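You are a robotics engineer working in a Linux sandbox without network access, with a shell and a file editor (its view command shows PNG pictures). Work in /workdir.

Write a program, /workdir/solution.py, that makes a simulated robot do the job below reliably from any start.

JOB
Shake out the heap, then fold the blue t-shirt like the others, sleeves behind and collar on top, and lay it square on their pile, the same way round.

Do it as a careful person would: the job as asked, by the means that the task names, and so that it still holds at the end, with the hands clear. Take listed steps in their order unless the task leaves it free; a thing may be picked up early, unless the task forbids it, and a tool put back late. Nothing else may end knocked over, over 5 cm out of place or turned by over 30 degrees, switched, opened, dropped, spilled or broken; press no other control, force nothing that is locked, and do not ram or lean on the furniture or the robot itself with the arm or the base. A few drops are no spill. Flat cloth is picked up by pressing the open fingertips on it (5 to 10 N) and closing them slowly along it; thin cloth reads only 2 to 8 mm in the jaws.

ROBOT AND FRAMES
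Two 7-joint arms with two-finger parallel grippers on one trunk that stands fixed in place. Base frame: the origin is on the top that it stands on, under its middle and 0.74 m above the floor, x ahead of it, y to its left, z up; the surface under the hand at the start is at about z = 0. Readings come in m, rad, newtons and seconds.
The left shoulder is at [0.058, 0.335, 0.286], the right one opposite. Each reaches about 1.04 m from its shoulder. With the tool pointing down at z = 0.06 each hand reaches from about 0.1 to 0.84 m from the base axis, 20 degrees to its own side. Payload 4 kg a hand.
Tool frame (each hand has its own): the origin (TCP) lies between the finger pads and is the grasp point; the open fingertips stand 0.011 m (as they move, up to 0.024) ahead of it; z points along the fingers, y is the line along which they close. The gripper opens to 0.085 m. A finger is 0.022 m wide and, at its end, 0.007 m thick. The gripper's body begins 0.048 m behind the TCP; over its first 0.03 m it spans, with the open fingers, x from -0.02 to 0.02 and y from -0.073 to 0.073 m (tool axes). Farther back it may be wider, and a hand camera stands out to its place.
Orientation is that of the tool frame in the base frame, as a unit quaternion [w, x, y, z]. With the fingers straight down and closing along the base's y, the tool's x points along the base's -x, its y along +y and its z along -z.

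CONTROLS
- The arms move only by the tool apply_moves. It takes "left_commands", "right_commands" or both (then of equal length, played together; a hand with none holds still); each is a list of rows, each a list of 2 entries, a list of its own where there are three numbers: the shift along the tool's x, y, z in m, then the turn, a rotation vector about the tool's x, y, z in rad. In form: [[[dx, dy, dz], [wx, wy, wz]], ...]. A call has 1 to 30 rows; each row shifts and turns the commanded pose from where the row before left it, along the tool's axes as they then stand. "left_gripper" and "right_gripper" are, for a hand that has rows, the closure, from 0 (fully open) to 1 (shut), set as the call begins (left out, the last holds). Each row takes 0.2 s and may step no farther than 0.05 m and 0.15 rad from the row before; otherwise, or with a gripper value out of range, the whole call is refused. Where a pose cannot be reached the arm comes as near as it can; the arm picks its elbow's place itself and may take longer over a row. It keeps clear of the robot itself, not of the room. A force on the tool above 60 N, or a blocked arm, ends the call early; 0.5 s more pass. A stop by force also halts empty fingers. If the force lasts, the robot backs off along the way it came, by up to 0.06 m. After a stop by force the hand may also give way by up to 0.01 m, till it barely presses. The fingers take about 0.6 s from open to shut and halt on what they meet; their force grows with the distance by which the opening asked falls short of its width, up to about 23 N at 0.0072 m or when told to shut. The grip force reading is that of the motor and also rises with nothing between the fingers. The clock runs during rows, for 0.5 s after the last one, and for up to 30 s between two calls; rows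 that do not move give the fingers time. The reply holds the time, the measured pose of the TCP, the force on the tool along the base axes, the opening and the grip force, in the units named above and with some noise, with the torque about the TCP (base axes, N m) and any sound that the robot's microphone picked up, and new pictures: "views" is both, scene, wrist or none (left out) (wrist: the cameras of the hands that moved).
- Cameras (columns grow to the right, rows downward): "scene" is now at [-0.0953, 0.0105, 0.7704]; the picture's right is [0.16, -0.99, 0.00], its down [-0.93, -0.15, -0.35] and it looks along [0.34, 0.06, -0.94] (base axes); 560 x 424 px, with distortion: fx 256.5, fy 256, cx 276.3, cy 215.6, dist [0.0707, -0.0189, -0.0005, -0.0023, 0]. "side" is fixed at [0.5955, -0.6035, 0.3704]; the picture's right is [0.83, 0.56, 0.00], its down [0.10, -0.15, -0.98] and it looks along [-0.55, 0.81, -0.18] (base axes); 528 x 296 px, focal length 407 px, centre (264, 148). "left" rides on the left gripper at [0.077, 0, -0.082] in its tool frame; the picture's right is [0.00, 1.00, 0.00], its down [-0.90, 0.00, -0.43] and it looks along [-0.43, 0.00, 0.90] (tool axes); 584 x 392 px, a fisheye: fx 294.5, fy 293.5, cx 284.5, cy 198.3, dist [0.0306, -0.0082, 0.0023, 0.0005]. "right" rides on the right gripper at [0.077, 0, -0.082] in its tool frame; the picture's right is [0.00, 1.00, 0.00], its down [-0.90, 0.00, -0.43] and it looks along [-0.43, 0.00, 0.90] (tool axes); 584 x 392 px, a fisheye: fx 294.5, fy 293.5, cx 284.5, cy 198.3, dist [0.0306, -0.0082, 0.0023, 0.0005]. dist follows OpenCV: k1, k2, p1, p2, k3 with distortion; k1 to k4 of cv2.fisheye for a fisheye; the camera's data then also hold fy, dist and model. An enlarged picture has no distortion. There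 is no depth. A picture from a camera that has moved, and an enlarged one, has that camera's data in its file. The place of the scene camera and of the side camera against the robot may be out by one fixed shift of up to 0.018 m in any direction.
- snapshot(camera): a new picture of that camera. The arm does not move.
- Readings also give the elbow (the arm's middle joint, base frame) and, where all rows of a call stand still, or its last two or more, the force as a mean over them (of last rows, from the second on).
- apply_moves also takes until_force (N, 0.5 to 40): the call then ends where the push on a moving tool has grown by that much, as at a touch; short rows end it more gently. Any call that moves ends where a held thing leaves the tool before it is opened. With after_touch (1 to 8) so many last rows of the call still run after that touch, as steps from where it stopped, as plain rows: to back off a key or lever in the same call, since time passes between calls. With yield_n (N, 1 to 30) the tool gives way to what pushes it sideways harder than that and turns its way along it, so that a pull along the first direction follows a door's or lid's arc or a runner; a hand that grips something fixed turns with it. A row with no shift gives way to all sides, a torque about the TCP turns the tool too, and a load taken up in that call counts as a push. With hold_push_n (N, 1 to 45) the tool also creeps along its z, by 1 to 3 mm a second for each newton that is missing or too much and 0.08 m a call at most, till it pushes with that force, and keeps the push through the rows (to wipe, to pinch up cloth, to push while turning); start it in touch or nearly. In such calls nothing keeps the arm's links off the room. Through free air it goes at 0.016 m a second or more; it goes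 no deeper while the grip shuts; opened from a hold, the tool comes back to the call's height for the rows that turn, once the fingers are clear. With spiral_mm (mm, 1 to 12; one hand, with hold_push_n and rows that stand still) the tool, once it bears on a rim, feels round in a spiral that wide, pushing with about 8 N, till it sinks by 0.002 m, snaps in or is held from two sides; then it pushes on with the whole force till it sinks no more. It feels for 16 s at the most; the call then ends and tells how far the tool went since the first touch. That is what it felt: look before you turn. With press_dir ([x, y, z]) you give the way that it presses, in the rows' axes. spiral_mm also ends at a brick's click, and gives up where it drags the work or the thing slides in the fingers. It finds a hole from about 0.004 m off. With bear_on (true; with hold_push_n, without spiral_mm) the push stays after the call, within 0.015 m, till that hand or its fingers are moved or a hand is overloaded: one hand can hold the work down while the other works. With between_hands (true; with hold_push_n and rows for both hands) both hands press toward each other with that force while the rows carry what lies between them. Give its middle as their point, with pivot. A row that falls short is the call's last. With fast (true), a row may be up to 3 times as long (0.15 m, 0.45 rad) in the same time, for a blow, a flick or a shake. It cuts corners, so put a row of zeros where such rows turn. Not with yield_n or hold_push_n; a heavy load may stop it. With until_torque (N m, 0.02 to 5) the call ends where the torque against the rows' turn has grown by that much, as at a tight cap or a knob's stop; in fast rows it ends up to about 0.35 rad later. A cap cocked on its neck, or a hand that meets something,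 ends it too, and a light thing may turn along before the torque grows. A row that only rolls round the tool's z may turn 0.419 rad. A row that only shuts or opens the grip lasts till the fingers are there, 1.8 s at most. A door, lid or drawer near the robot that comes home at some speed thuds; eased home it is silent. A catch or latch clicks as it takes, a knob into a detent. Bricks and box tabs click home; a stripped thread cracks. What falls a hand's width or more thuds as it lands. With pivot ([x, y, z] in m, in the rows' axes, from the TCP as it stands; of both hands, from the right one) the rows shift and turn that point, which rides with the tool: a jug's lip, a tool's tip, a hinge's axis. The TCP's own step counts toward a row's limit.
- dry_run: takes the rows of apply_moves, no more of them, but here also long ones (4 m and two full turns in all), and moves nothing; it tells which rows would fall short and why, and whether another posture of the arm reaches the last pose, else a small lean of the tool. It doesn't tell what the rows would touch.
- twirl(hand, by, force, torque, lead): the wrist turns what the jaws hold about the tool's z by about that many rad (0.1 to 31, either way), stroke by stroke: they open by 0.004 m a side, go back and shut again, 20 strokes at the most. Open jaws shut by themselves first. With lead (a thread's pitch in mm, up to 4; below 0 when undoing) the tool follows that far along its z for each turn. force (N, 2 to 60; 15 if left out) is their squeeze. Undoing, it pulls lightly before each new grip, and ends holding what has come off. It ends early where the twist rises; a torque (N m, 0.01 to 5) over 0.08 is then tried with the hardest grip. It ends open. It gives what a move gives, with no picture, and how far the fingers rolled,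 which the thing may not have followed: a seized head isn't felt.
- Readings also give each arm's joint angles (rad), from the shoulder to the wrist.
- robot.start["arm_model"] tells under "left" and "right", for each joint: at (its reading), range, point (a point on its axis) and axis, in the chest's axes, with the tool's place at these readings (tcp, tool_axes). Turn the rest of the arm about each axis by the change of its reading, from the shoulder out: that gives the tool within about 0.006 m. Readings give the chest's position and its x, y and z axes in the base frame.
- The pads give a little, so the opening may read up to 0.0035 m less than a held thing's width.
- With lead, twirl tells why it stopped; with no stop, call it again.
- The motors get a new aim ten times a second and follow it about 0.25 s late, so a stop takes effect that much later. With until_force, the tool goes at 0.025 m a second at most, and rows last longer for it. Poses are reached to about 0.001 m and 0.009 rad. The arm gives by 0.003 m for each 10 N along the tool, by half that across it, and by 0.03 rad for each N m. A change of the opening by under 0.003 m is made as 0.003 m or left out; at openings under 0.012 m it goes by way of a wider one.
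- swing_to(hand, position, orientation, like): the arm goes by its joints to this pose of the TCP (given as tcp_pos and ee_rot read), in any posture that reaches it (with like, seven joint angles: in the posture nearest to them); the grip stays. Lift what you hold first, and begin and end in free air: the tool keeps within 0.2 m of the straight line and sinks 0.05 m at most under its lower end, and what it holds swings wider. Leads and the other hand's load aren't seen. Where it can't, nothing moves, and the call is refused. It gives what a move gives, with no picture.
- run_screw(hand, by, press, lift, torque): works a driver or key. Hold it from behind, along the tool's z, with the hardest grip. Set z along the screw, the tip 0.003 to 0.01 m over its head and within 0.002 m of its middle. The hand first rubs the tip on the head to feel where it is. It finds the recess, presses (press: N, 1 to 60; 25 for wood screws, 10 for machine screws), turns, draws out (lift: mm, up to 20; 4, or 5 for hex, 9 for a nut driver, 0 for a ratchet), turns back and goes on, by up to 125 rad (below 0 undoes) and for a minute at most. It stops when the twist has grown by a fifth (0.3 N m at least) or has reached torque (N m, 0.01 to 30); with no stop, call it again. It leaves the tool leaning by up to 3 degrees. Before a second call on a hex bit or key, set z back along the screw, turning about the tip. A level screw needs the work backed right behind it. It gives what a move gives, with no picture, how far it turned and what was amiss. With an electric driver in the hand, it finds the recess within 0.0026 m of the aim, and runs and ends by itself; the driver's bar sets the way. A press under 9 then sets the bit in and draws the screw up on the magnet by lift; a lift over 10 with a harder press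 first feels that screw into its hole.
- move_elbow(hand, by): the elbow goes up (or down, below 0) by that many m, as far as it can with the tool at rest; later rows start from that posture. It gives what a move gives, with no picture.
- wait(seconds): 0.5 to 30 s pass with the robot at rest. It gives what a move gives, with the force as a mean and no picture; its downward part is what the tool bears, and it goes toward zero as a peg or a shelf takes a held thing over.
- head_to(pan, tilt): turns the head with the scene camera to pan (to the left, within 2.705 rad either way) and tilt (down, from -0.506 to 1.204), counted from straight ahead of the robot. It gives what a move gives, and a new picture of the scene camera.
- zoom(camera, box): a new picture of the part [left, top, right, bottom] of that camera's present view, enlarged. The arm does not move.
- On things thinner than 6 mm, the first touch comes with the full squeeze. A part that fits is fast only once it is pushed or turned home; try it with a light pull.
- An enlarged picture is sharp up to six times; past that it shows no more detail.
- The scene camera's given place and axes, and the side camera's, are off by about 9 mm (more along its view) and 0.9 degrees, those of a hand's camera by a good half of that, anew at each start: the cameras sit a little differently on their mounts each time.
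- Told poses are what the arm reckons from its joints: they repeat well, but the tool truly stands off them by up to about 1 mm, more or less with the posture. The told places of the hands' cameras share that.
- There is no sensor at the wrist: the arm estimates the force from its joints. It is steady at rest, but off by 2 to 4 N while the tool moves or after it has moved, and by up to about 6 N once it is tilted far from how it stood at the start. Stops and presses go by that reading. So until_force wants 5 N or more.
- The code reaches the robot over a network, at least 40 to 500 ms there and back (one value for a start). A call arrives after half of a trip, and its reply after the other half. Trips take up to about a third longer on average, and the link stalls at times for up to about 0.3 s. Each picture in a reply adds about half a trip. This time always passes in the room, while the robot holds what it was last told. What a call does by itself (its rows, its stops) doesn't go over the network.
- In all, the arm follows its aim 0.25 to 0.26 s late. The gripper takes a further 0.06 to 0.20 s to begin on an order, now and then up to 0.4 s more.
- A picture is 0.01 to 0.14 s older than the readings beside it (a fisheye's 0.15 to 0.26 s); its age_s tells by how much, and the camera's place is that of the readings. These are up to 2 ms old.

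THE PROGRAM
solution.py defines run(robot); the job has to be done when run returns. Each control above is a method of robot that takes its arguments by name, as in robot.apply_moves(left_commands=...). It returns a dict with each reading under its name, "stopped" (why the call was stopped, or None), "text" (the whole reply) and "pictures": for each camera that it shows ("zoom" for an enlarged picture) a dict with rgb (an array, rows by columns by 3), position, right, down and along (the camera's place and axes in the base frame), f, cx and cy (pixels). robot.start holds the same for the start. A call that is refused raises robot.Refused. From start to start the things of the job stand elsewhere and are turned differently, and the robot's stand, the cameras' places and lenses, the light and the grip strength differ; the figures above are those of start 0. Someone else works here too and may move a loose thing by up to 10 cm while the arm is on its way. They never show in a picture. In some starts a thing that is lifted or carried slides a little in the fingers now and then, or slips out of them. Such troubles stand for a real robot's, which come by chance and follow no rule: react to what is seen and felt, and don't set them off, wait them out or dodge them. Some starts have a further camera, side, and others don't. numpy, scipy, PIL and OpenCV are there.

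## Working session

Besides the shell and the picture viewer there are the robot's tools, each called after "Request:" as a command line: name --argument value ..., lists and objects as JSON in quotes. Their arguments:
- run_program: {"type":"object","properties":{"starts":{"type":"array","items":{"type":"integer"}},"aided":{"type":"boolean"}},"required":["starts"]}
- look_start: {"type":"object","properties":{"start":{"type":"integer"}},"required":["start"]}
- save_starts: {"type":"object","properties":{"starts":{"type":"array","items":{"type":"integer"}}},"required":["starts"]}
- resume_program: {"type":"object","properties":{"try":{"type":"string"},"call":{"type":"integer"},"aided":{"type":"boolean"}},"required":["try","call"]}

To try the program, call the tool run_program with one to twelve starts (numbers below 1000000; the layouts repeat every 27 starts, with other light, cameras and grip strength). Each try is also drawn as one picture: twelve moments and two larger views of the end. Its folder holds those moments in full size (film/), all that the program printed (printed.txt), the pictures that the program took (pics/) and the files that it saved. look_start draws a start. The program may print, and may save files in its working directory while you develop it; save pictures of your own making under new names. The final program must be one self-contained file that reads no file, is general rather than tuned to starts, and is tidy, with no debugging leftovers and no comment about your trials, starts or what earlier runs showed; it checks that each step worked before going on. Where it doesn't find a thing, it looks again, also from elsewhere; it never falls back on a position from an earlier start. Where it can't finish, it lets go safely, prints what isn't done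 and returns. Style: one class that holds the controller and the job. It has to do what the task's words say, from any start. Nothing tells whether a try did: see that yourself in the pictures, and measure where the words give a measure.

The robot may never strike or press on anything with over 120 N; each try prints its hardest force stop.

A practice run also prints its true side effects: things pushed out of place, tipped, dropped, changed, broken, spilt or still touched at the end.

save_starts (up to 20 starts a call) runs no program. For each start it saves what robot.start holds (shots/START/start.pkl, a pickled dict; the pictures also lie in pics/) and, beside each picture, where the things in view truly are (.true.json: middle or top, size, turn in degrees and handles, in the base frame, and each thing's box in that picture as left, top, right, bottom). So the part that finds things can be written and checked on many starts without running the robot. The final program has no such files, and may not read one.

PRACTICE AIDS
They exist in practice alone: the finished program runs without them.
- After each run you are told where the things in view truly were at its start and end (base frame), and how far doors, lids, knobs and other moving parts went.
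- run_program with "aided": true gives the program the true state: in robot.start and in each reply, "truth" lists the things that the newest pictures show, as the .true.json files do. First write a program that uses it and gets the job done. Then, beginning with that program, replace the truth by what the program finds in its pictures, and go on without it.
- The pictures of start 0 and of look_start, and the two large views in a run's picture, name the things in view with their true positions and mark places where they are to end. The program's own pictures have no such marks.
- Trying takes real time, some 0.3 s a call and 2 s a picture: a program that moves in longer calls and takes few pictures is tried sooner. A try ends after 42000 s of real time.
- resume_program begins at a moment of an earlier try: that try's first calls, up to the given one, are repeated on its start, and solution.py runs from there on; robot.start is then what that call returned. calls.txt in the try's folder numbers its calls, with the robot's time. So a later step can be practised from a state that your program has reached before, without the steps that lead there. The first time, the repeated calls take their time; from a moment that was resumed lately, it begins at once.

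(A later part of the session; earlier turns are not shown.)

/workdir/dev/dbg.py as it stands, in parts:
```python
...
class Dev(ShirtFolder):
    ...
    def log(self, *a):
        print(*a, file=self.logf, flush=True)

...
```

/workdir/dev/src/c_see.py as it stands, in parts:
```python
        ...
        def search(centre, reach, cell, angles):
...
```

View /tmp/a.png

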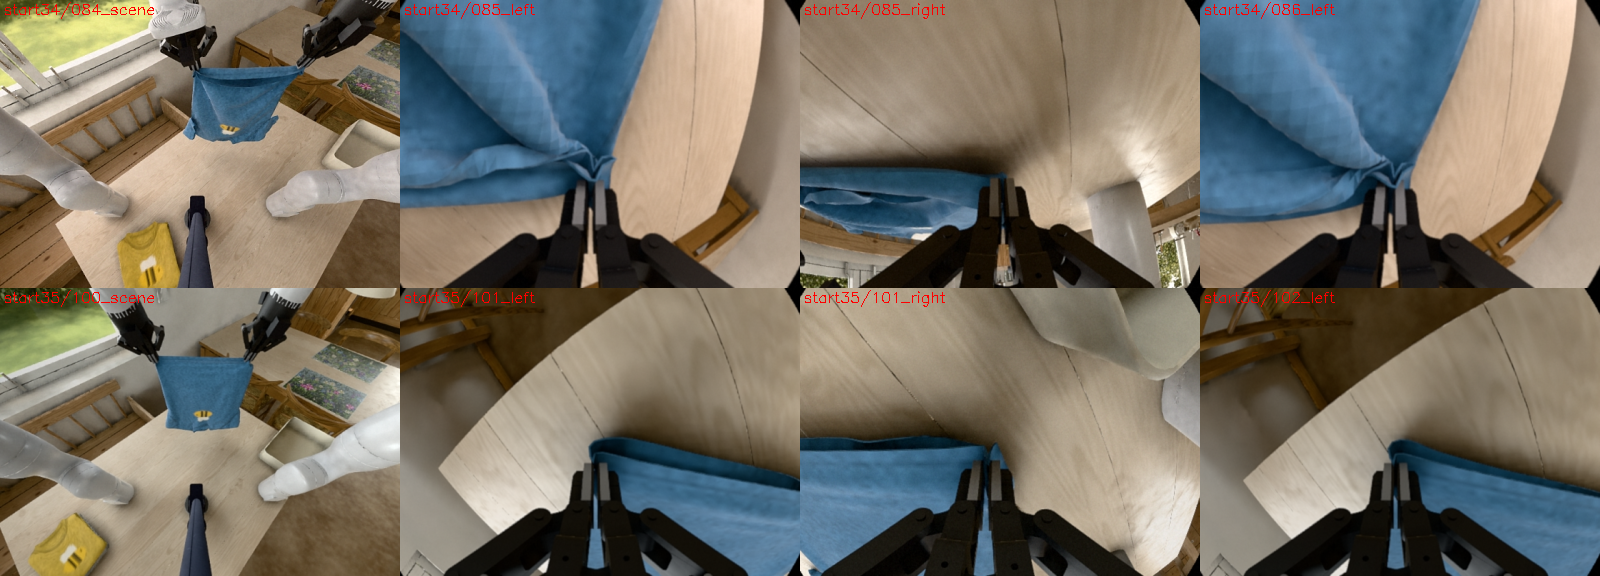

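```bash
cd /workdir/dev; cat > t_tuck.py <<'E'
import re,sys,ast,numpy as np
run=sys.argv[1]
for st in sys.argv[2].split(','):
    L=open(f'/workdir/runs/{run}_start{st}/log.txt').read().split('\n'); fr=None; print('START',st,L[0]); name=''; tips=[]
    for i,l in enumerate(L):
        m=re.match(r'  FRONT ([\d.]+) namespace\(centre=array\((\[.*?\])\), angle=np.float64\((.*?)\)',l)
        if m and 'FLANKS' in L[i+1] and fr is None:
            c,a=np.array(eval(m[2])),float(m[3]); R=np.array([[np.cos(a),-np.sin(a)],[np.sin(a),np.cos(a)]]); fr=1
        if not fr: continue
        loc=lambda p:'(%4d %4d %3d)'%tuple(np.round(1000*np.r_[(np.array(p[:2])-c)@R,p[2]]))
        if 'apply_moves' in l: name=l.split()[0]+' '+l.split()[2][:22]; tips=[]
        if ' tip ' in l: tips.append(loc(eval(re.search(r'tip (\[.*?\])',l)[1]))+' g%.1f'%(1000*float(re.search(r'gap ([\d.]+)',l)[1])))
        if l.startswith('     T ('):
            o,n,_,z=ast.literal_eval(l[7:]); print('%-26s'%name,*tips[-2:],'|',*map(loc,o),loc(n),z)
        if 'PLAN' in l and 'stacking' in l: break
E
python3 t_tuck.py 010 35,43,30
```

```text
START 35 {'TUCK_GAP': 0.036, 'OVERSHOOT': 0.025}
96 pinch<tuck<trial        ( 404   74   2) g6.0 (  29   73   3) g3.9 | (   6  130  10) (   2 -141   2) ( 318 -146   1) ( 327  179   2) ( 437    0   2) 0.027
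97 follow<follow<tuck      ( 406  -82 118) g3.9 (  28  -82 119) g3.7 | (  13  -67  63) (   3 -142   2) ( 318 -146   1) ( 354  -25   1) ( 437  -57  51) 0.131
98 follow<follow<tuck      ( 405   68  12) g3.9 (  27   69  12) g3.7 | (  13   21   2) (   3 -142   2) ( 318 -146   1) ( 343   24   1) ( 437   -4   7) 0.03
99 follow<follow<let_go    ( 406   99  25) g20.0 (  28   98  25) g19.6 | (  14   22   2) (   3 -142   2) ( 318 -146   1) ( 342   24   1) ( 436   -6   9) 0.029
109 pinch<tuck<trial       ( 399  -88   2) g3.2 (  24  -90   2) g3.7 | (  14   22   2) (   3 -111   2) ( 318 -136   1) ( 342   24   1) ( 436   -6   8) 0.029
110 follow<follow<tuck     ( 403   52 100) g3.2 (  22   50 100) g3.7 | (  15   22   2) (   2   44  77) ( 338  -21   6) ( 342   24   1) ( 434   23  19) 0.115
111 follow<follow<tuck     ( 402  -83  11) g3.2 (  22  -84  14) g3.7 | (  15   22   2) (   2  -64  10) ( 334  -26   1) ( 342   25   1) ( 433  -13   9) 0.035
112 follow<follow<let_go   ( 401 -112  26) g20.0 (  22 -113  25) g20.5 | (  15   22   2) (   3  -65  12) ( 334  -26   1) ( 342   25   1) ( 434  -11  10) 0.035
START 43 {'TUCK_CLEAR': 0.0, 'FOLD_GAP': 0.055}
94 follow<follow<pinch     ( 396   91   8) g25.9 (  26   92   7) g26.4 | (   4  143   7) (   0 -140   2) ( 317 -145   1) ( 324  162   1) ( 429    4   2) 0.031
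95 pinch<tuck<trial        ( 396   91   2) g25.9 (  27   91   3) g26.4 | (   3  138  10) (   0 -140   2) ( 317 -145   1) ( 324  162   1) ( 429    4   2) 0.031
96 pinch<tuck<trial        ( 395   80   3) g5.1 (  27   79   3) g3.2 | (   2  113  17) (   0 -140   2) ( 317 -145   1) ( 321  158   4) ( 428    4   2) 0.03
97 follow<follow<tuck      ( 399  -34  89) g3.2 (  25  -34  89) g3.2 | (   2  -22  49) (   0 -140   2) ( 317 -145   1) ( 334   64   3) ( 432  -17  15) 0.1
98 follow<follow<tuck      ( 398   72  12) g3.2 (  25   74  13) g3.2 | (   0   46   2) (   0 -140   2) ( 317 -145   1) ( 337   92   2) ( 432    0   3) 0.03
99 follow<follow<let_go    ( 398  104  25) g20.0 (  24  104  25) g20.0 | (   0   46   2) (   0 -140   2) ( 317 -145   1) ( 337   92   2) ( 432    0   2) 0.029
109 pinch<tuck<trial       ( 397  -83   3) g4.0 (  16  -90   2) g1.9 | (   0   46   2) (  -1 -128   2) ( 317 -142   1) ( 337   92   2) ( 431   -2   2) 0.029
110 follow<follow<tuck     ( 399   32  90) g4.0 (  12   26  90) g1.9 | (   0   46   2) (   7   -3  36) ( 324  -56   1) ( 337   92   2) ( 431    8  11) 0.101
111 follow<follow<tuck     ( 401  -78  12) g4.0 (  15  -83  11) g1.9 | (   0   46   2) (   7  -23   6) ( 317  -69   3) ( 337   92   2) ( 432   -3   2) 0.03
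112 follow<follow<let_go   ( 401 -107  25) g20.0 (  16 -113  26) g20.0 | (   0   46   2) (   9  -22   5) ( 317  -68   3) ( 337   92   2) ( 432   -3   2) 0.03
START 30 {}
77 follow<follow<pinch     ( 392   91   8) g26.3 (  25   91   8) g26.3 | (  21  112   1) (   7 -139   2) ( 296 -163   1) ( 289  174   1) ( 429    4   2) 0.035
78 pinch<tuck<trial        ( 392   92   5) g26.3 (  24   92   6) g26.3 | (  20  112   1) (   7 -139   2) ( 296 -163   1) ( 289  174   1) ( 429    4   2) 0.035
79 pinch<tuck<trial        ( 391   78   3) g2.2 (  24   78   6) g3.3 | (  11  107   2) (   7 -139   2) ( 296 -163   1) ( 296  172   1) ( 430    1   3) 0.034
80 follow<follow<tuck      ( 394  -41  98) g2.2 (  22  -41  98) g3.3 | (   4  -28  59) (   8 -139   2) ( 298 -165   1) ( 333   53   2) ( 430  -37  40) 0.109
81 follow<follow<tuck      ( 395   74  12) g2.2 (  21   74  12) g3.3 | (   5   39   7) (   8 -139   2) ( 298 -165   1) ( 337   81   1) ( 431   -2   8) 0.032
82 follow<follow<let_go    ( 395  102  26) g20.4 (  22  104  26) g20.4 | (   6   38   7) (   8 -139   2) ( 298 -165   1) ( 337   81   1) ( 435   -5   3) 0.031
90 follow<follow<pinch     ( 398 -106   7) g26.3 (  17 -102   7) g26.3 | (   6   38   7) (   7 -140   2) ( 298 -165   1) ( 337   81   1) ( 435   -5   3) 0.031
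91 pinch<tuck<trial        ( 398 -105   3) g26.3 (  17 -102   6) g26.3 | (   6   38   7) (   7 -140   2) ( 298 -165   1) ( 337   81   1) ( 435   -5   2) 0.031
92 pinch<tuck<trial        ( 398  -94   3) g3.3 (  16  -89   6) g1.9 | (   6   38   7) (   7 -121   2) ( 304 -164   1) ( 337   81   1) ( 434   -6   2) 0.03
93 follow<follow<tuck      ( 401   31 101) g3.0 (  18   34 103) g1.9 | (   6   38   7) (  28   30  62) ( 339  -52   3) ( 337   81   1) ( 434    7  14) 0.111
94 follow<follow<tuck      ( 400  -88  12) g3.0 (  16  -84  11) g1.9 | (   6   38   7) (  32  -49  11) ( 337  -88   1) ( 337   81   1) ( 435   -7   2) 0.028
95 follow<follow<let_go    ( 400 -118  24) g20.0 (  15 -114  26) g20.0 | (   6   38   7) (  33  -46  10) ( 337  -88   1) ( 337   81   1) ( 435   -7   2) 0.028
```

```bash
cd /workdir; grep -n -A9 "def hem_corners" runs/008_start*/solution.py | head -14 | cut -d- -f3- | cut -c1-200; grep -n -A22 "def pinch" $(ls runs/008_start*/solution.py | head -1) | cut -c1-200; for d in runs/008_start*; do echo $d $(head -1 $d/log.txt); grep -A7 -E "apply_moves.* pinch<" $d/log.txt | grep -E "apply_moves|tip" | awk '/apply_moves/{printf "\n%s %s %s ",$1,$2,$3} /tip/{printf " | z %s gap %s %s",$5,$15,$16}' | grep -E "z 0.[1-4]" | cut -c1-150; done
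```

```text
runs/008_start28/solution.py:747:    def hem_corners(self, shirt, frame):
        inset = np.array([0.017, -self.HEM_GAP / 2 - 0.003] if self.HEM_ALONG else [self.HEM_GAP / 2 + 0.003, -0.017])
        grips = [self.corner(shirt, frame, OUTLINE[0] * (1, side), (-1, side)) + inset * (1, side) for side in (1, -1)]
        return placed(frame, grips), frame.angle + np.pi / 2 * (not self.HEM_ALONG)

    def hang_up(self, shirt, grips, yaw, gap):
        """Lifts the shirt by two places, draws it taut and shakes it. With no yaw given, the cameras face away."""
        span = length(grips[0] - grips[1])
        choices = []
        for pair in (grips, grips[::-1]):

runs/008_start31/solution.py:747:    def hem_corners(self, shirt, frame):
        inset = np.array([0.017, -self.HEM_GAP / 2 - 0.003] if self.HEM_ALONG else [self.HEM_GAP / 2 + 0.003, -0.017])
        grips = [self.corner(shirt, frame, OUTLINE[0] * (1, side), (-1, side)) + inset * (1, side) for side in (1, -1)]
708:    def pinch(self, plan, shirt, gap, sweep=(0, 0)):
709-        """Follows a plan down to the cloth, presses, and shuts the jaws while they sweep that far along it."""
710-        picture = self.set_out(plan, gap=gap, views="scene")["pictures"]["scene"]
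711-        if self.has_moved(self.blue, shirt.overview, picture):
712-            raise Setback("the shirt has been moved")
713-        self.follow(plan, 1, 2)
714-        self.follow(plan, 2, 3, step=0.02)
715-        self.move({hand: [] for hand in plan.hands}, rest=3, hold_push_n=7)
716-        self.move(self.shifted({hand: [np.r_[sweep, 0]] for hand in plan.hands}), step=0.006, gap=0, hold_push_n=7)
717-        if not self.holding(plan.hands):
718-            self.move({hand: [] for hand in plan.hands}, rest=2, hold_push_n=7)
719-        if not self.holding(plan.hands):
720-            raise Setback("the cloth was not caught")
721-
722-    def let_go(self, plan):
723-        """Opens the jaws at the end of a plan's set_down, and goes on to the parking places."""
724-        last = len(plan.keys) - 1
725-        self.follow(plan, last - 3, last - 2, step=0.015, gap=0.02, rest=2)
726-        self.follow(plan, last - 2, last)
727-
728-    # ---- Shaking out ----
729-
730-    def far_ends(self, shirt, slant):
runs/008_start28 {'HEAP_INSET': 0.016, 'HEM_ALONG': True, 'HEM_GAP': 0.03, 'SIDE_GAP': 0.03, 'END_GAP': 0.04, 'PACKET_INSET': 0.02, 'PACKET_GAP': 0.05}
48 apply_moves[12] follow<follow<hang_up  | z 0.4665] gap 0.0052 27.4 | z 0.4669] gap 0.006 24.2
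63 apply_moves[15] follow<follow<hang_up  | z 0.4669] gap 0.0028 17.8 | z 0.4669] gap 0.004 11.2
124 apply_moves[12] follow<follow<stack  | z 0.2829] gap 0.0044 39.8
runs/008_start31 {'HEAP_INSET': 0.016, 'HEM_ALONG': False, 'HEM_GAP': 0.03, 'SIDE_GAP': 0.022, 'END_GAP': 0.03, 'PACKET_INSET': 0.015, 'PACKET_GAP': 0.04, 'SHAKE': [(0.02, 0, -0.08), (0, 0, 0.02)]}
48 apply_moves[12] follow<follow<hang_up  | z 0.4671] gap 0.0064 20.5 | z 0.467] gap 0.0035 35.1
63 apply_moves[12] follow<follow<hang_up  | z 0.4669] gap 0.0035 10.6 | z 0.4666] gap 0.0029 4.0
81 apply_moves[6] follow<follow<fold  | z 0.1067] gap 0.0016 34.7
124 apply_moves[12] follow<follow<stack  | z 0.2999] gap 0.0045 34.7
runs/008_start32 {'HEAP_INSET': 0.013, 'HEM_ALONG': True, 'HEM_GAP': 0.024, 'SIDE_GAP': 0.04, 'END_GAP': 0.04, 'PACKET_INSET': 0.03, 'PACKET_GAP': 0.07, 'DRAG': 0.07}
48 apply_moves[12] follow<follow<hang_up  | z 0.4672] gap 0.0048 37.1 | z 0.4675] gap 0.0064 18.5
63 apply_moves[12] follow<follow<hang_up  | z 0.4662] gap 0.0026 36.4 | z 0.4684] gap 0.0035 36.8
78 apply_moves[3] pinch<fold<fold_side  | z 0.1571] gap 0.0403 0.1 | z 0.196] gap 0.0403 0.3
79 apply_moves[4] pinch<fold<fold_side  | z 0.1541] gap 0.0 26.1 | z 0.1907] gap 0.0 26.0
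80 apply_moves[2] pinch<fold<fold_side  | z 0.1495] gap 0.0 26.4 | z 0.1885] gap 0.0 25.6
81 apply_moves[2] park<trial<run  | z 0.176] gap 0.0301 0.1
82 apply_moves[2] park<trial<run  | z 0.1886] gap 0.0301 0.1
92 apply_moves[3] pinch<fold<fold_side  | z 0.1651] gap 0.04 0.1 | z 0.1977] gap 0.04 0.2
93 apply_moves[4] pinch<fold<fold_side  | z 0.1599] gap 0.0 29.5 | z 0.1935] gap 0.0 29.9
94 apply_moves[2] pinch<fold<fold_side  | z 0.1555] gap 0.0 30.1 | z 0.189] gap 0.0 29.9
95 apply_moves[2] park<trial<run  | z 0.1754] gap 0.0301 0.1
96 apply_moves[2] park<trial<run  | z 0.1885] gap 0.0301 0.0
127 apply_moves[11] follow<follow<fold  | z 0.1531] gap 0.0035 8.4
140 apply_moves[12] follow<follow<stack  | z 0.2779] gap 0.0077 7.3
runs/008_start43 {'HEAP_INSET': 0.013, 'HEM_ALONG': False, 'HEM_GAP': 0.024, 'SIDE_GAP': 0.03, 'END_GAP': 0.05, 'SWEEP': 0.25, 'PACKET_INSET': 0.025, 'PACKET_GAP': 0.04, 'DRAG': 0.07}
48 apply_moves[12] follow<follow<hang_up  | z 0.4665] gap 0.0035 41.3 | z 0.4683] gap 0.0061 23.2
63 apply_moves[15] follow<follow<hang_up  | z 0.4668] gap 0.0019 41.1 | z 0.4682] gap 0.0019 40.8
124 apply_moves[12] follow<follow<stack  | z 0.2753] gap 0.0045 25.0
runs/008_start46 {'HEAP_INSET': 0.02, 'HEM_ALONG': True, 'HEM_GAP': 0.04, 'SIDE_GAP': 0.03, 'END_GAP': 0.03, 'LEAN': 0.3, 'PACKET_INSET': 0.005, 'PACKET_GAP': 0.05, 'PACKET_SWEEP': 0.02, 'SHAKE': [(0.02, 0, -0.08), (0, 0, 0.02)]}
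48 apply_moves[12] follow<follow<hang_up  | z 0.4676] gap 0.0068 8.4 | z 0.4657] gap 0.0052 26.2
71 apply_moves[12] follow<follow<hang_up  | z 0.4669] gap 0.0073 23.9 | z 0.4677] gap 0.0036 7.2
86 apply_moves[12] follow<follow<hang_up  | z 0.4677] gap 0.0068 17.4 | z 0.4663] gap 0.0044 3.7
102 apply_moves[15] follow<follow<hang_up  | z 0.4666] gap 0.0083 24.1 | z 0.4648] gap 0.0039 6.5
runs/008_start51 {'HEAP_INSET': 0.02, 'HEM_ALONG': False, 'HEM_GAP': 0.04, 'SIDE_GAP': 0.024, 'END_GAP': 0.04, 'LEAN': 0.65, 'PACKET_INSET': 0.012, 'PACKET_GAP': 0.03, 'PACKET_SWEEP': 0.01}
48 apply_moves[12] follow<follow<hang_up  | z 0.4668] gap 0.0046 23.1 | z 0.4678] gap 0.0077 10.3
63 apply_moves[12] follow<follow<hang_up  | z 0.468] gap 0.0032 22.8 | z 0.4689] gap 0.0021 22.7
96 apply_moves[7] follow<follow<fold  | z 0.1046] gap 0.0021 22.8
124 apply_moves[12] follow<follow<stack  | z 0.2846] gap 0.0038 22.6
```

```bash
cd /workdir/dev; ls; wc -l src/*.py x2.py dbg.py; cat src/a_head.py; cat src/b_motion.py
```

```text
all2.sh
build.sh
dbg.py
draw.py
e1.py
e2.py
e3.py
geo.py
kin.py
layouts.py
lib0.py
lib1.py
load.py
looks.py
mock0.py
mock1.py
mock2.py
piles.py
probes.pkl
sheet.py
src
src_v1
t_bas.py
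t_cal.py
t_cal2.py
t_col.py
t_far.py
t_fk.py
t_foot.py
t_heap.py
t_hem.py
t_null.py
t_outline.py
t_pile.py
t_plan.py
t_probe.py
t_probe2.py
t_room.py
t_see.py
t_spots.py
t_stack.py
t_stack2.py
t_stack3.py
t_track.py
t_tuck.py
t_two.py
t_two2.py
t_v.py
v1.py
v2.py
v3.py
why.py
x1.py
x2.py
x3.py
  127 src/a_head.py
  247 src/b_motion.py
  297 src/c_see.py
   69 src/d_room.py
  198 src/e_cloth.py
   97 src/f_job.py
   35 x2.py
   87 dbg.py
 1157 total
"""Shakes out a heaped blue t-shirt, folds it like those on the pile and lays it on top of them."""
import itertools
from types import SimpleNamespace

import cv2
import numpy as np
from scipy.ndimage import map_coordinates
from scipy.optimize import least_squares, minimize
from scipy.spatial.transform import Rotation

HANDS = ("left", "right")
SIDE = {"left": 1, "right": -1}

# The robot: link lengths, and balls (x, y, z, radius) that stand for its shape.
UPPER_ARM, FOREARM, WRIST_TO_TCP, TCP_TO_TIP, FULL_GAP = 0.4208, 0.3143, 0.3095, 0.024, 0.085
HAND_BALLS = np.array([
    [0, 0.015, 0.008, 0.014], [0, -0.015, 0.008, 0.014], [0, 0.024, -0.03, 0.018], [0, -0.024, -0.03, 0.018],
    [0, 0.036, -0.068, 0.026], [0, -0.036, -0.068, 0.026], [0, 0, -0.115, 0.042], [0.077, 0, -0.092, 0.038],
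    [0.055, 0, -0.16, 0.04], [0, 0, -0.18, 0.046], [0, 0, -0.245, 0.046], [0, 0, -0.31, 0.052]])
UPPER_ARM_BALLS = np.array([[0.32, 0, 0, 0.06], [0.24, 0, 0, 0.06], [0.16, 0.015, 0, 0.062], [0.08, 0.01, 0, 0.058],
                            [0, 0.03, 0, 0.06], [0, -0.015, 0, 0.06]])
ARM_RADII = np.r_[HAND_BALLS[:, 3], 0.045, 0.045, 0.05, 0.055, UPPER_ARM_BALLS[:, 3]]
JOINT_MARGINS = np.array([[0.12, 0.1, 0.12, 0.35, 0.15, 0.12, 0.15], [-0.12, -0.1, -0.12, -0.08, -0.15, -0.12, -0.15]]).T
STEEPEST_LEAN = 0.95
MAST_BALLS = np.array(
    [[0, 0, 0.02, 0.05], [0, 0, 0.07, 0.045], [0.055, 0, 0.095, 0.035], [-0.055, 0, 0.095, 0.035], [-0.09, 0, 0.8, 0.09]]
    + [[-0.17 * (z - 0.1), 0, z, 0.034 - 0.033 * z] for z in np.arange(0.15, 0.73, 0.05)])
PARK = {hand: np.array([0.33, 0.54 * SIDE[hand]]) for hand in HANDS}
PARK_HEIGHT, HANG_HEIGHT = 0.23, 0.47
FRONT_VIEW = dict(pan=0.0, tilt=1.05)

# How far a waypoint lets the tool stray: in yaw, in lean and from level fingertips (rad), and from its place (m).
FREE, LOOSE, HANG, CARRY = (1.0, 0.6, 9, 0), (0.7, 0.45, 9, 0), (0.45, 0.6, 9, 0.012), (0.3, 0.45, 9, 0)
PLACE, PINCH, FIXED = (0.12, 0.25, 9, 0), (0.12, 0.35, 0.01, 0), (0.004, 0.004, 9, 0)

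# The things. A t-shirt's outline is given as (along, across), from the middle of its hem.
BASIN_HALF, BASIN_HEIGHT = np.array([0.1475, 0.1125]), 0.085
PILE_HEIGHT, COLLAR_RISE = 0.04, 0.012
HALF_OUTLINE = np.array([[0, 0.154], [0.24, 0.158], [0.25, 0.195], [0.305, 0.215], [0.38, 0.165], [0.415, 0.068], [0.43, 0.05], [0.416, 0.02]])
OUTLINE = np.vstack([HALF_OUTLINE, HALF_OUTLINE[::-1] * [1, -1]])
SHIRT_LENGTH, HEM_WIDTH = OUTLINE[:, 0].max(), 2 * OUTLINE[0, 1]
SHIRT_AREA = cv2.contourArea(OUTLINE.astype(np.float32))
STATIONS = np.arange(0.05, 0.38, 0.02)
CELL = 0.003


class Unfinished(Exception):
    """The job cannot be carried on."""


class Setback(Exception):
    """A step went wrong, so the shirt has to be looked at afresh."""


def unit(angle):
    return np.stack([np.cos(angle), np.sin(angle)], -1)


def bearing(vector):
    return np.arctan2(vector[..., 1], vector[..., 0])


def length(vector):
    return np.linalg.norm(vector, axis=-1)


def wrap(angle):
    return (angle + np.pi) % (2 * np.pi) - np.pi


def turned(points, angle):
    """Plane points turned about the origin."""
    x, y = np.moveaxis(np.asarray(points, float), -1, 0)
    return np.stack([x * np.cos(angle) - y * np.sin(angle), x * np.sin(angle) + y * np.cos(angle)], -1)


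def lifted(places, height):
    return np.concatenate([places, np.full_like(places[..., :1], height)], -1)


def box(centre, angle, half, height=0.0):
    return SimpleNamespace(centre=np.array(centre, float), angle=angle, half=np.array(half, float), height=height)


def local(frame, points):
    return turned(points - frame.centre, -frame.angle)


def placed(frame, points):
    return frame.centre + turned(points, frame.angle)


def box_distance(shape, points):
    """Distance of plane points from a rectangle, negative inside it."""
    over = np.abs(local(shape, points)) - shape.half
    return length(np.maximum(over, 0)) + np.minimum(over.max(-1), 0)


def box_corners(shape):
    return placed(shape, shape.half * [[1, 1], [-1, 1], [-1, -1], [1, -1]])


def along_edges(polygon, count):
    """So many evenly spaced points round a polygon."""
    ring = np.vstack([polygon, polygon[:1]])
    run = np.r_[0, np.cumsum(length(np.diff(ring, axis=0)))]
    at = np.linspace(0, run[-1], count, endpoint=False)
    return np.stack([np.interp(at, run, ring[:, 0]), np.interp(at, run, ring[:, 1])], -1)


def waypoint(place, height, yaw, freedom, lean=(0, 0)):
    """A place for the fingertips. The jaws close across the yaw; the wrist would like to lean that way."""
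    return np.r_[place, height, yaw, lean, freedom]


class ShirtFolder:
    def __init__(self, robot):
        self.robot, self.state = robot, robot.start
        self.model = {hand: SimpleNamespace(**{key: np.array(value) for key, value in model.items()})
                      for hand, model in robot.start["arm_model"].items() if hand in HANDS}
        self.chest = np.array(robot.start["chest position"])
        self.shoulder = {hand: self.chest + np.r_[model.point[0, :2], model.point[1, 2]] for hand, model in self.model.items()}
        columns = [[*self.shoulder[hand][:2], z, 0.05 + 0.04 * z] for hand in HANDS for z in np.linspace(0.04, 0.29, 5)]
        self.body = np.vstack([MAST_BALLS, columns])
        self.mount = {camera: np.zeros(9) for camera in ("scene",) + HANDS}
        self.view = self.table = self.basin = self.basin_way = self.pile = None
        self.heaped = True

    # ---- Planning: the fingertips' way is given, the arms' postures along it are chosen ----

    def azimuth(self, hand, place):
        return bearing(np.asarray(place)[..., :2] - self.shoulder[hand][:2])

    def posture(self, hand, joints):
        """The tool's pose at these joint angles, the joints' axes, and balls that stand for the arm."""
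        model = self.model[hand]
        turns = Rotation.from_rotvec(((joints - model.at)[..., None] * model.axis).reshape(-1, 3)).as_matrix()
        frame, place = np.broadcast_to(np.eye(3), (*joints.shape[:-1], 3, 3)), self.chest
        points, hinges = [], []
        for turn, link, axis in zip(np.moveaxis(turns.reshape(*joints.shape, 3, 3), -3, 0),
                                    np.diff(model.point, axis=0, prepend=0), model.axis):
            place = place + frame @ link
            points.append(place), hinges.append(frame @ axis)
            frame = frame @ turn
        tcp, axes = place + frame @ (model.tcp - model.point[6]), frame @ model.tool_axes.T
        balls = [tcp[..., None, :] + HAND_BALLS[:, :3] @ np.swapaxes(axes, -1, -2),
                 points[5][..., None, :] + np.linspace(0.25, 1, 4)[:, None] * (points[3] - points[5])[..., None, :],
                 points[1][..., None, :] + UPPER_ARM_BALLS[:, :2] @ np.stack([(points[3] - points[1]) / UPPER_ARM, hinges[1]], -2)]
        return SimpleNamespace(joints=joints, tcp=tcp, axes=axes, points=np.stack(points, -2), hinges=np.stack(hinges, -2),
                               balls=np.concatenate(balls, -2))

    def elbow_up(self, hand, route):
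        """Rough joint angles along a route, with the tool upright and the arm in front of the mast."""
        arm = route[:, :3] + (0, 0, WRIST_TO_TCP + TCP_TO_TIP) - self.shoulder[hand]
        azimuth, radius = np.unwrap(bearing(arm)), np.maximum(length(arm[:, :2]), 0.26)
        behind = (SIDE[hand] * route[:, 1] < 0) & (SIDE[hand] * azimuth < -1.5)
        azimuth[behind], radius[behind] = np.maximum(SIDE[hand] * azimuth[behind], -1.75) * SIDE[hand], 0.53
        chord = np.minimum(np.hypot(radius, arm[:, 2]), 0.68)
        pitch = np.arctan2(radius, arm[:, 2]) - np.arccos((UPPER_ARM ** 2 + chord ** 2 - FOREARM ** 2) / (2 * UPPER_ARM * chord))
        bend = np.arccos((chord ** 2 - UPPER_ARM ** 2 - FOREARM ** 2) / (2 * UPPER_ARM * FOREARM))
        spin, zero = np.sign(self.model[hand].axis[0, 2]), 0 * pitch
        return np.stack([spin * azimuth, pitch, zero, bend, zero, np.pi - pitch - bend, spin * (route[:, 3] - azimuth - np.pi)], -1)

    @staticmethod
    def overlap(balls, radii, others, other_radii):
        """How far each ball comes too near to the nearest of the others."""
        squares = (balls ** 2).sum(-1)[..., None] + (others ** 2).sum(-1)[..., None, :] - 2 * balls @ np.swapaxes(others, -1, -2)
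        return np.maximum(0.012 + radii - (np.sqrt(np.abs(squares)) - other_radii).min(-1), 0) / 0.004

    def strain(self, hand, arm, route, things):
        """What speaks against an arm's postures along a route, as residuals for each waypoint."""
        _, jaws, down = np.moveaxis(arm.axes, -1, 0)
        limits, solid = self.model[hand].range + JOINT_MARGINS, arm.balls[..., 4:, :]
        heights = [solid[..., 2]] + [np.maximum(box_distance(thing, solid[..., :2]), solid[..., 2] - thing.height) for thing in things]
        excess = np.concatenate([
            (np.abs(arm.joints - limits.mean(1)) - np.ptp(limits, axis=1) / 2) / 0.04,
            (0.6 - np.hypot(arm.joints[..., [1, 5]], np.cos(arm.joints[..., [2, 4]]))) / 0.08,
            (0.008 + ARM_RADII[4:] - np.min(heights, 0)) / 0.004, (down[..., 2:] + np.cos(STEEPEST_LEAN)) / 0.04], -1)
        return np.concatenate([
            (arm.tcp + TCP_TO_TIP * down - route[:, :3]) / (0.003 + route[:, 9:]),
            (down + np.c_[np.sin(route[:, 4:6]), np.cos(length(route[:, 4:6]))]) / route[:, 7:8],
            wrap(bearing(jaws) - np.pi / 2 - route[:, 3])[..., None] / route[:, 6:7], jaws[..., 2:] / route[:, 8:9],
            arm.joints[..., [4, 6]] / 6, np.maximum(excess, 0),
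            self.overlap(arm.balls[..., :18, :], ARM_RADII[:18], self.body[:, :3], self.body[:, 3]),
            self.overlap(arm.balls[..., :10, :], ARM_RADII[:10], arm.balls[..., 16:, :], ARM_RADII[16:])], -1)

    def draft(self, routes, onward=False, handicap=0):
        """A rough plan, with more waypoints between the given ones. Onward ones start from the arms' present postures."""
        keys = [0]
        for step in np.abs(np.diff(np.array(list(routes.values())), axis=1)).max(0):
            keys.append(keys[-1] + int(max(length(step[:3]) / 0.11, step[3] / 0.7)) + 1)
        plan = SimpleNamespace(hands=tuple(routes), keys=keys, onward=onward, handicap=handicap, routes={}, arms={})
        for hand, route in routes.items():
            route, column = np.array(route), self.shoulder[hand][:2]
            table = np.c_[route, np.unwrap(self.azimuth(hand, route)), length(route[:, :2] - column), route[:, 6] == FREE[0]]
            *dense, azimuth, radius, free = (np.interp(np.arange(keys[-1] + 1), keys, entry) for entry in table.T)
            plan.routes[hand] = dense = np.transpose(dense)
            dense[free > 0, :2] = (column + radius[:, None] * unit(azimuth))[free > 0]
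            joints = self.elbow_up(hand, dense)
            if onward:
                joints[:, 1] *= np.sign(np.cos(self.joints(hand)[2]))
                joints += self.joints(hand) - joints[0]
            plan.arms[hand] = self.posture(hand, joints)
        return plan

    def refine(self, plan, things, rounds):
        """Fits a plan's joint angles to its routes by damped Gauss-Newton steps.

        The arms follow rows with the least joint motion, so swinging an elbow round under a still tool is costly here."""
        joints = np.hstack([plan.arms[hand].joints for hand in plan.hands])
        count, width = joints.shape
        parts = {hand: slice(7 * index, 7 * index + 7) for index, hand in enumerate(plan.hands)}
        idle = [self.posture(hand, self.joints(hand)).balls for hand in HANDS if hand not in parts]
        nudges, index = np.vstack([np.zeros(width), 1e-4 * np.eye(width)])[:, None], np.arange(count)

        def judge(candidate):
            arms = {hand: self.posture(hand, (candidate + nudges)[..., part]) for hand, part in parts.items()}
            one, other = [arm.balls for arm in arms.values()] + idle
            terms = np.concatenate([self.strain(hand, arm, plan.routes[hand], things) for hand, arm in arms.items()]
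                                   + [self.overlap(one, ARM_RADII, other, ARM_RADII)], -1)
            stiffness = np.tile(np.eye(width) / 0.5 ** 2, (count - 1, 1, 1))
            for hand, arm in arms.items():
                points, hinges = ((entry[0, 1:] + entry[0, :-1]) / 2 for entry in (arm.points, arm.hinges))
                swing = np.linalg.svd(np.concatenate([np.cross(hinges, points), hinges], -1))[0][..., -1] / 0.04
                stiffness[:, parts[hand], parts[hand]] += swing[:, None] * swing[..., None]
            steps = np.diff(candidate, axis=0)
            pulls = np.einsum("nij,nj->ni", stiffness, steps)
            return (terms[0] ** 2).sum() + (pulls * steps).sum(), terms, stiffness, pulls

        best, damping = judge(joints), 100.0
        for _ in range(rounds):
            cost, terms, stiffness, pulls = best
            slopes = (terms[1:] - terms[0]) / 1e-4
            normal = np.zeros((count, width, count, width))
            normal[index, :, index] = np.einsum("inm,jnm->nij", slopes, slopes) + damping * np.eye(width)
            normal[0, :, 0] += 1e9 * plan.onward * np.eye(width)
            for first, second in itertools.product((0, 1), repeat=2):
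                normal[index[:-1] + first, :, index[:-1] + second] += stiffness * (-1) ** (first + second)
            gradient = np.einsum("inm,nm->ni", slopes, terms[0]) - np.diff(pulls, axis=0, prepend=0, append=0)
            step = np.linalg.solve(normal.reshape(joints.size, -1), -gradient.ravel()).reshape(joints.shape)
            step /= np.maximum(np.abs(step).max(1, keepdims=True) / 0.4, 1)
            trial = judge(joints + step)
            if trial[0] >= cost:
                damping *= 5
                continue
            joints, best, damping = joints + step, trial, damping / 3
            if trial[0] > 0.995 * cost and damping < 10:
                break
        plan.cost, plan.strain, plan.terms = best[0], (best[1][0] ** 2).sum(-1).max(), best[1][0]
        for hand, part in parts.items():
            plan.arms[hand] = arm = self.posture(hand, joints[:, part])
            arm.tcp = np.where(plan.routes[hand][:, 9:] > 0, arm.tcp, plan.routes[hand][:, :3] - TCP_TO_TIP * arm.axes[..., 2])
        return plan

    def easiest(self, drafts, things):
        """The best of some drafts, refined."""
        for rounds, kept in ((8, 3), (40, 1)):
            drafts = sorted((self.refine(plan, things, rounds) for plan in drafts), key=lambda plan: plan.cost + plan.handicap)[:kept]
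        return drafts[0]

    def parked(self, hand, near=None):
        """The waypoint off to the side, with the wrist rolled as it is at the waypoint near."""
        roll = 0 if near is None else np.clip(near[3] - self.azimuth(hand, near) - np.pi, -2.6, 2.6)
        return waypoint(PARK[hand], PARK_HEIGHT, self.azimuth(hand, PARK[hand]) + np.pi + roll, FREE)

    def drafts(self, choices, back=True, flip=np.pi):
        """Drafts from the parking places along each choice of routes, for all flips of the yaws that the wrists allow."""
        found = []
        for routes in choices:
            variants = []
            for hand, route in routes.items():
                route = np.array(route)
                roll = self.elbow_up(hand, route)[route[:, 6] < LOOSE[0], 6] * np.sign(self.model[hand].axis[0, 2])
                turns = [turn for turn in flip * np.arange(-6, 7) if np.abs(roll + turn).max() < 3.6]
                flipped = [route + turn * np.eye(10)[3] for turn in turns or [-flip * np.round(roll.mean() / flip)]]
                variants.append([[self.parked(hand, r[0]), *r] + [self.parked(hand, r[-1])] * back for r in flipped])
            found += [self.draft(dict(zip(routes, variant))) for variant in itertools.product(*variants)]
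        return found

    # ---- Moving ----

    def call(self, control, **arguments):
        reply = getattr(self.robot, control)(**arguments)
        if "left_tcp_pos" in reply:
            self.state = reply
        return reply

    def joints(self, hand):
        return np.array(self.state[hand + "_joint angles"])

    def pose(self, hand):
        return np.array(self.state[hand + "_tcp_pos"]), Rotation.from_quat(np.roll(self.state[hand + "_ee_rot"], -1))

    def here(self, hand):
        """The hand's present pose as a waypoint."""
        tcp, rotation = self.pose(hand)
        _, jaws, down = rotation.as_matrix().T
        usual = self.azimuth(hand, tcp) + np.pi + np.sign(self.model[hand].axis[0, 2]) * self.joints(hand)[4::2].sum()
        tip = tcp + TCP_TO_TIP * down
        return waypoint(tip[:2], tip[2], usual + wrap(bearing(jaws) - np.pi / 2 - usual), CARRY, np.arcsin(-down[:2]))

    def rows(self, poses, step):
        """Rows from where the hands stand through poses, a list of (TCP, rotation) for each hand."""
        rows = {hand: [] for hand in poses}
        last = {hand: self.pose(hand) for hand in poses}
        for goals in zip(*poses.values()):
            moves = {hand: (goal[0] - last[hand][0], (last[hand][1].inv() * goal[1]).as_rotvec())
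                     for hand, goal in zip(poses, goals)}
            count = int(max(max(length(shift) / step, length(turn) / max(3 * step, 0.1)) for shift, turn in moves.values())) + 1
            for hand, goal in zip(poses, goals):
                shift, turn = moves[hand]
                frames = last[hand][1] * Rotation.from_rotvec(np.arange(count)[:, None] / count * turn)
                rows[hand] += [[row.tolist(), (turn / count).tolist()] for row in frames.inv().apply(shift / count)]
                last[hand] = goal
        return rows

    def move(self, poses, step=0.049, gap=None, rest=0, **options):
        """Moves through poses after some rows of rest; gap sets the jaws as the move begins."""
        rows = self.rows(poses, step)
        rows = {hand: [[[0, 0, 0], [0, 0, 0]]] * rest + rows[hand] for hand in rows}
        if gap is not None:
            options.update({hand + "_gripper": max(1 - gap / FULL_GAP, 0) for hand in rows})
        for first in range(0, len(next(iter(rows.values()))), 30):
            reply = self.call("apply_moves", **{hand + "_commands": rows[hand][first:first + 30] for hand in rows}, **options)
            if reply["stopped"] or "out of reach" in reply["text"]:
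                break
        return reply

    def shifted(self, shifts):
        """Poses for moves of the hands, by lists of shifts from where they stand."""
        return {hand: [(self.pose(hand)[0] + shift, self.pose(hand)[1]) for shift in shifts[hand]] for hand in shifts}

    @staticmethod
    def stretch_of(plan, first, last):
        """A plan's poses from its waypoint first to its waypoint last, forward or backward, without the first."""
        sense = 1 if last > first else -1
        span = range(plan.keys[first] + sense, plan.keys[last] + sense, sense)
        return {hand: [(arm.tcp[i], Rotation.from_matrix(arm.axes[i])) for i in span] for hand, arm in plan.arms.items()}

    def travel(self, poses, **options):
        """Moves through poses to the last one, even if something slips from the jaws or an arm lags on the way."""
        for _ in range(3):
            reply = self.move(poses, **options)
            gaps = np.max([length([tcp for tcp, _ in poses[hand]] - self.pose(hand)[0]) for hand in poses], 0)
            if gaps[-1] < 0.015 and not reply["stopped"]:
                return reply
            if reply["stopped"] and "left the tool" not in reply["stopped"]:
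                break
            poses = {hand: poses[hand][min(gaps.argmin() + 1, len(gaps) - 1):] for hand in poses}
        raise Setback(reply["stopped"] or "an arm fell short")

    def follow(self, plan, first, last, **options):
        return self.travel(self.stretch_of(plan, first, last), **options)

    def swing(self, hand, arm, index=0):
        """Takes an arm by its joints to one of its planned postures."""
        orientation = np.roll(Rotation.from_matrix(arm.axes[index]).as_quat(), 1)
        return self.call("swing_to", hand=hand, position=arm.tcp[index].tolist(), orientation=orientation.tolist(),
                         like=arm.joints[index].tolist())

    def set_out(self, plan, **options):
        """Takes the parked hands to a plan's first waypoint."""
        for hand, arm in plan.arms.items():
            self.swing(hand, arm)
        return self.follow(plan, 0, 1, **options)

    def park(self):
        """Lets go, lifts the hands clear and takes them aside."""
        away = [hand for hand in HANDS if length(self.pose(hand)[0][:2] - PARK[hand]) > 0.03]
        for hand in away:
            rise = max(0.2 - self.pose(hand)[0][2], 0)
            self.move(self.shifted({hand: [(0, 0, rise)]}), gap=max(self.state[hand + "_finger_gap"], 0.03), rest=1)
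        for hand in sorted(away, key=lambda hand: -SIDE[hand] * self.pose(hand)[0][1]):
            self.swing(hand, self.posture(hand, self.elbow_up(hand, np.array([self.parked(hand, self.here(hand))]))))
```

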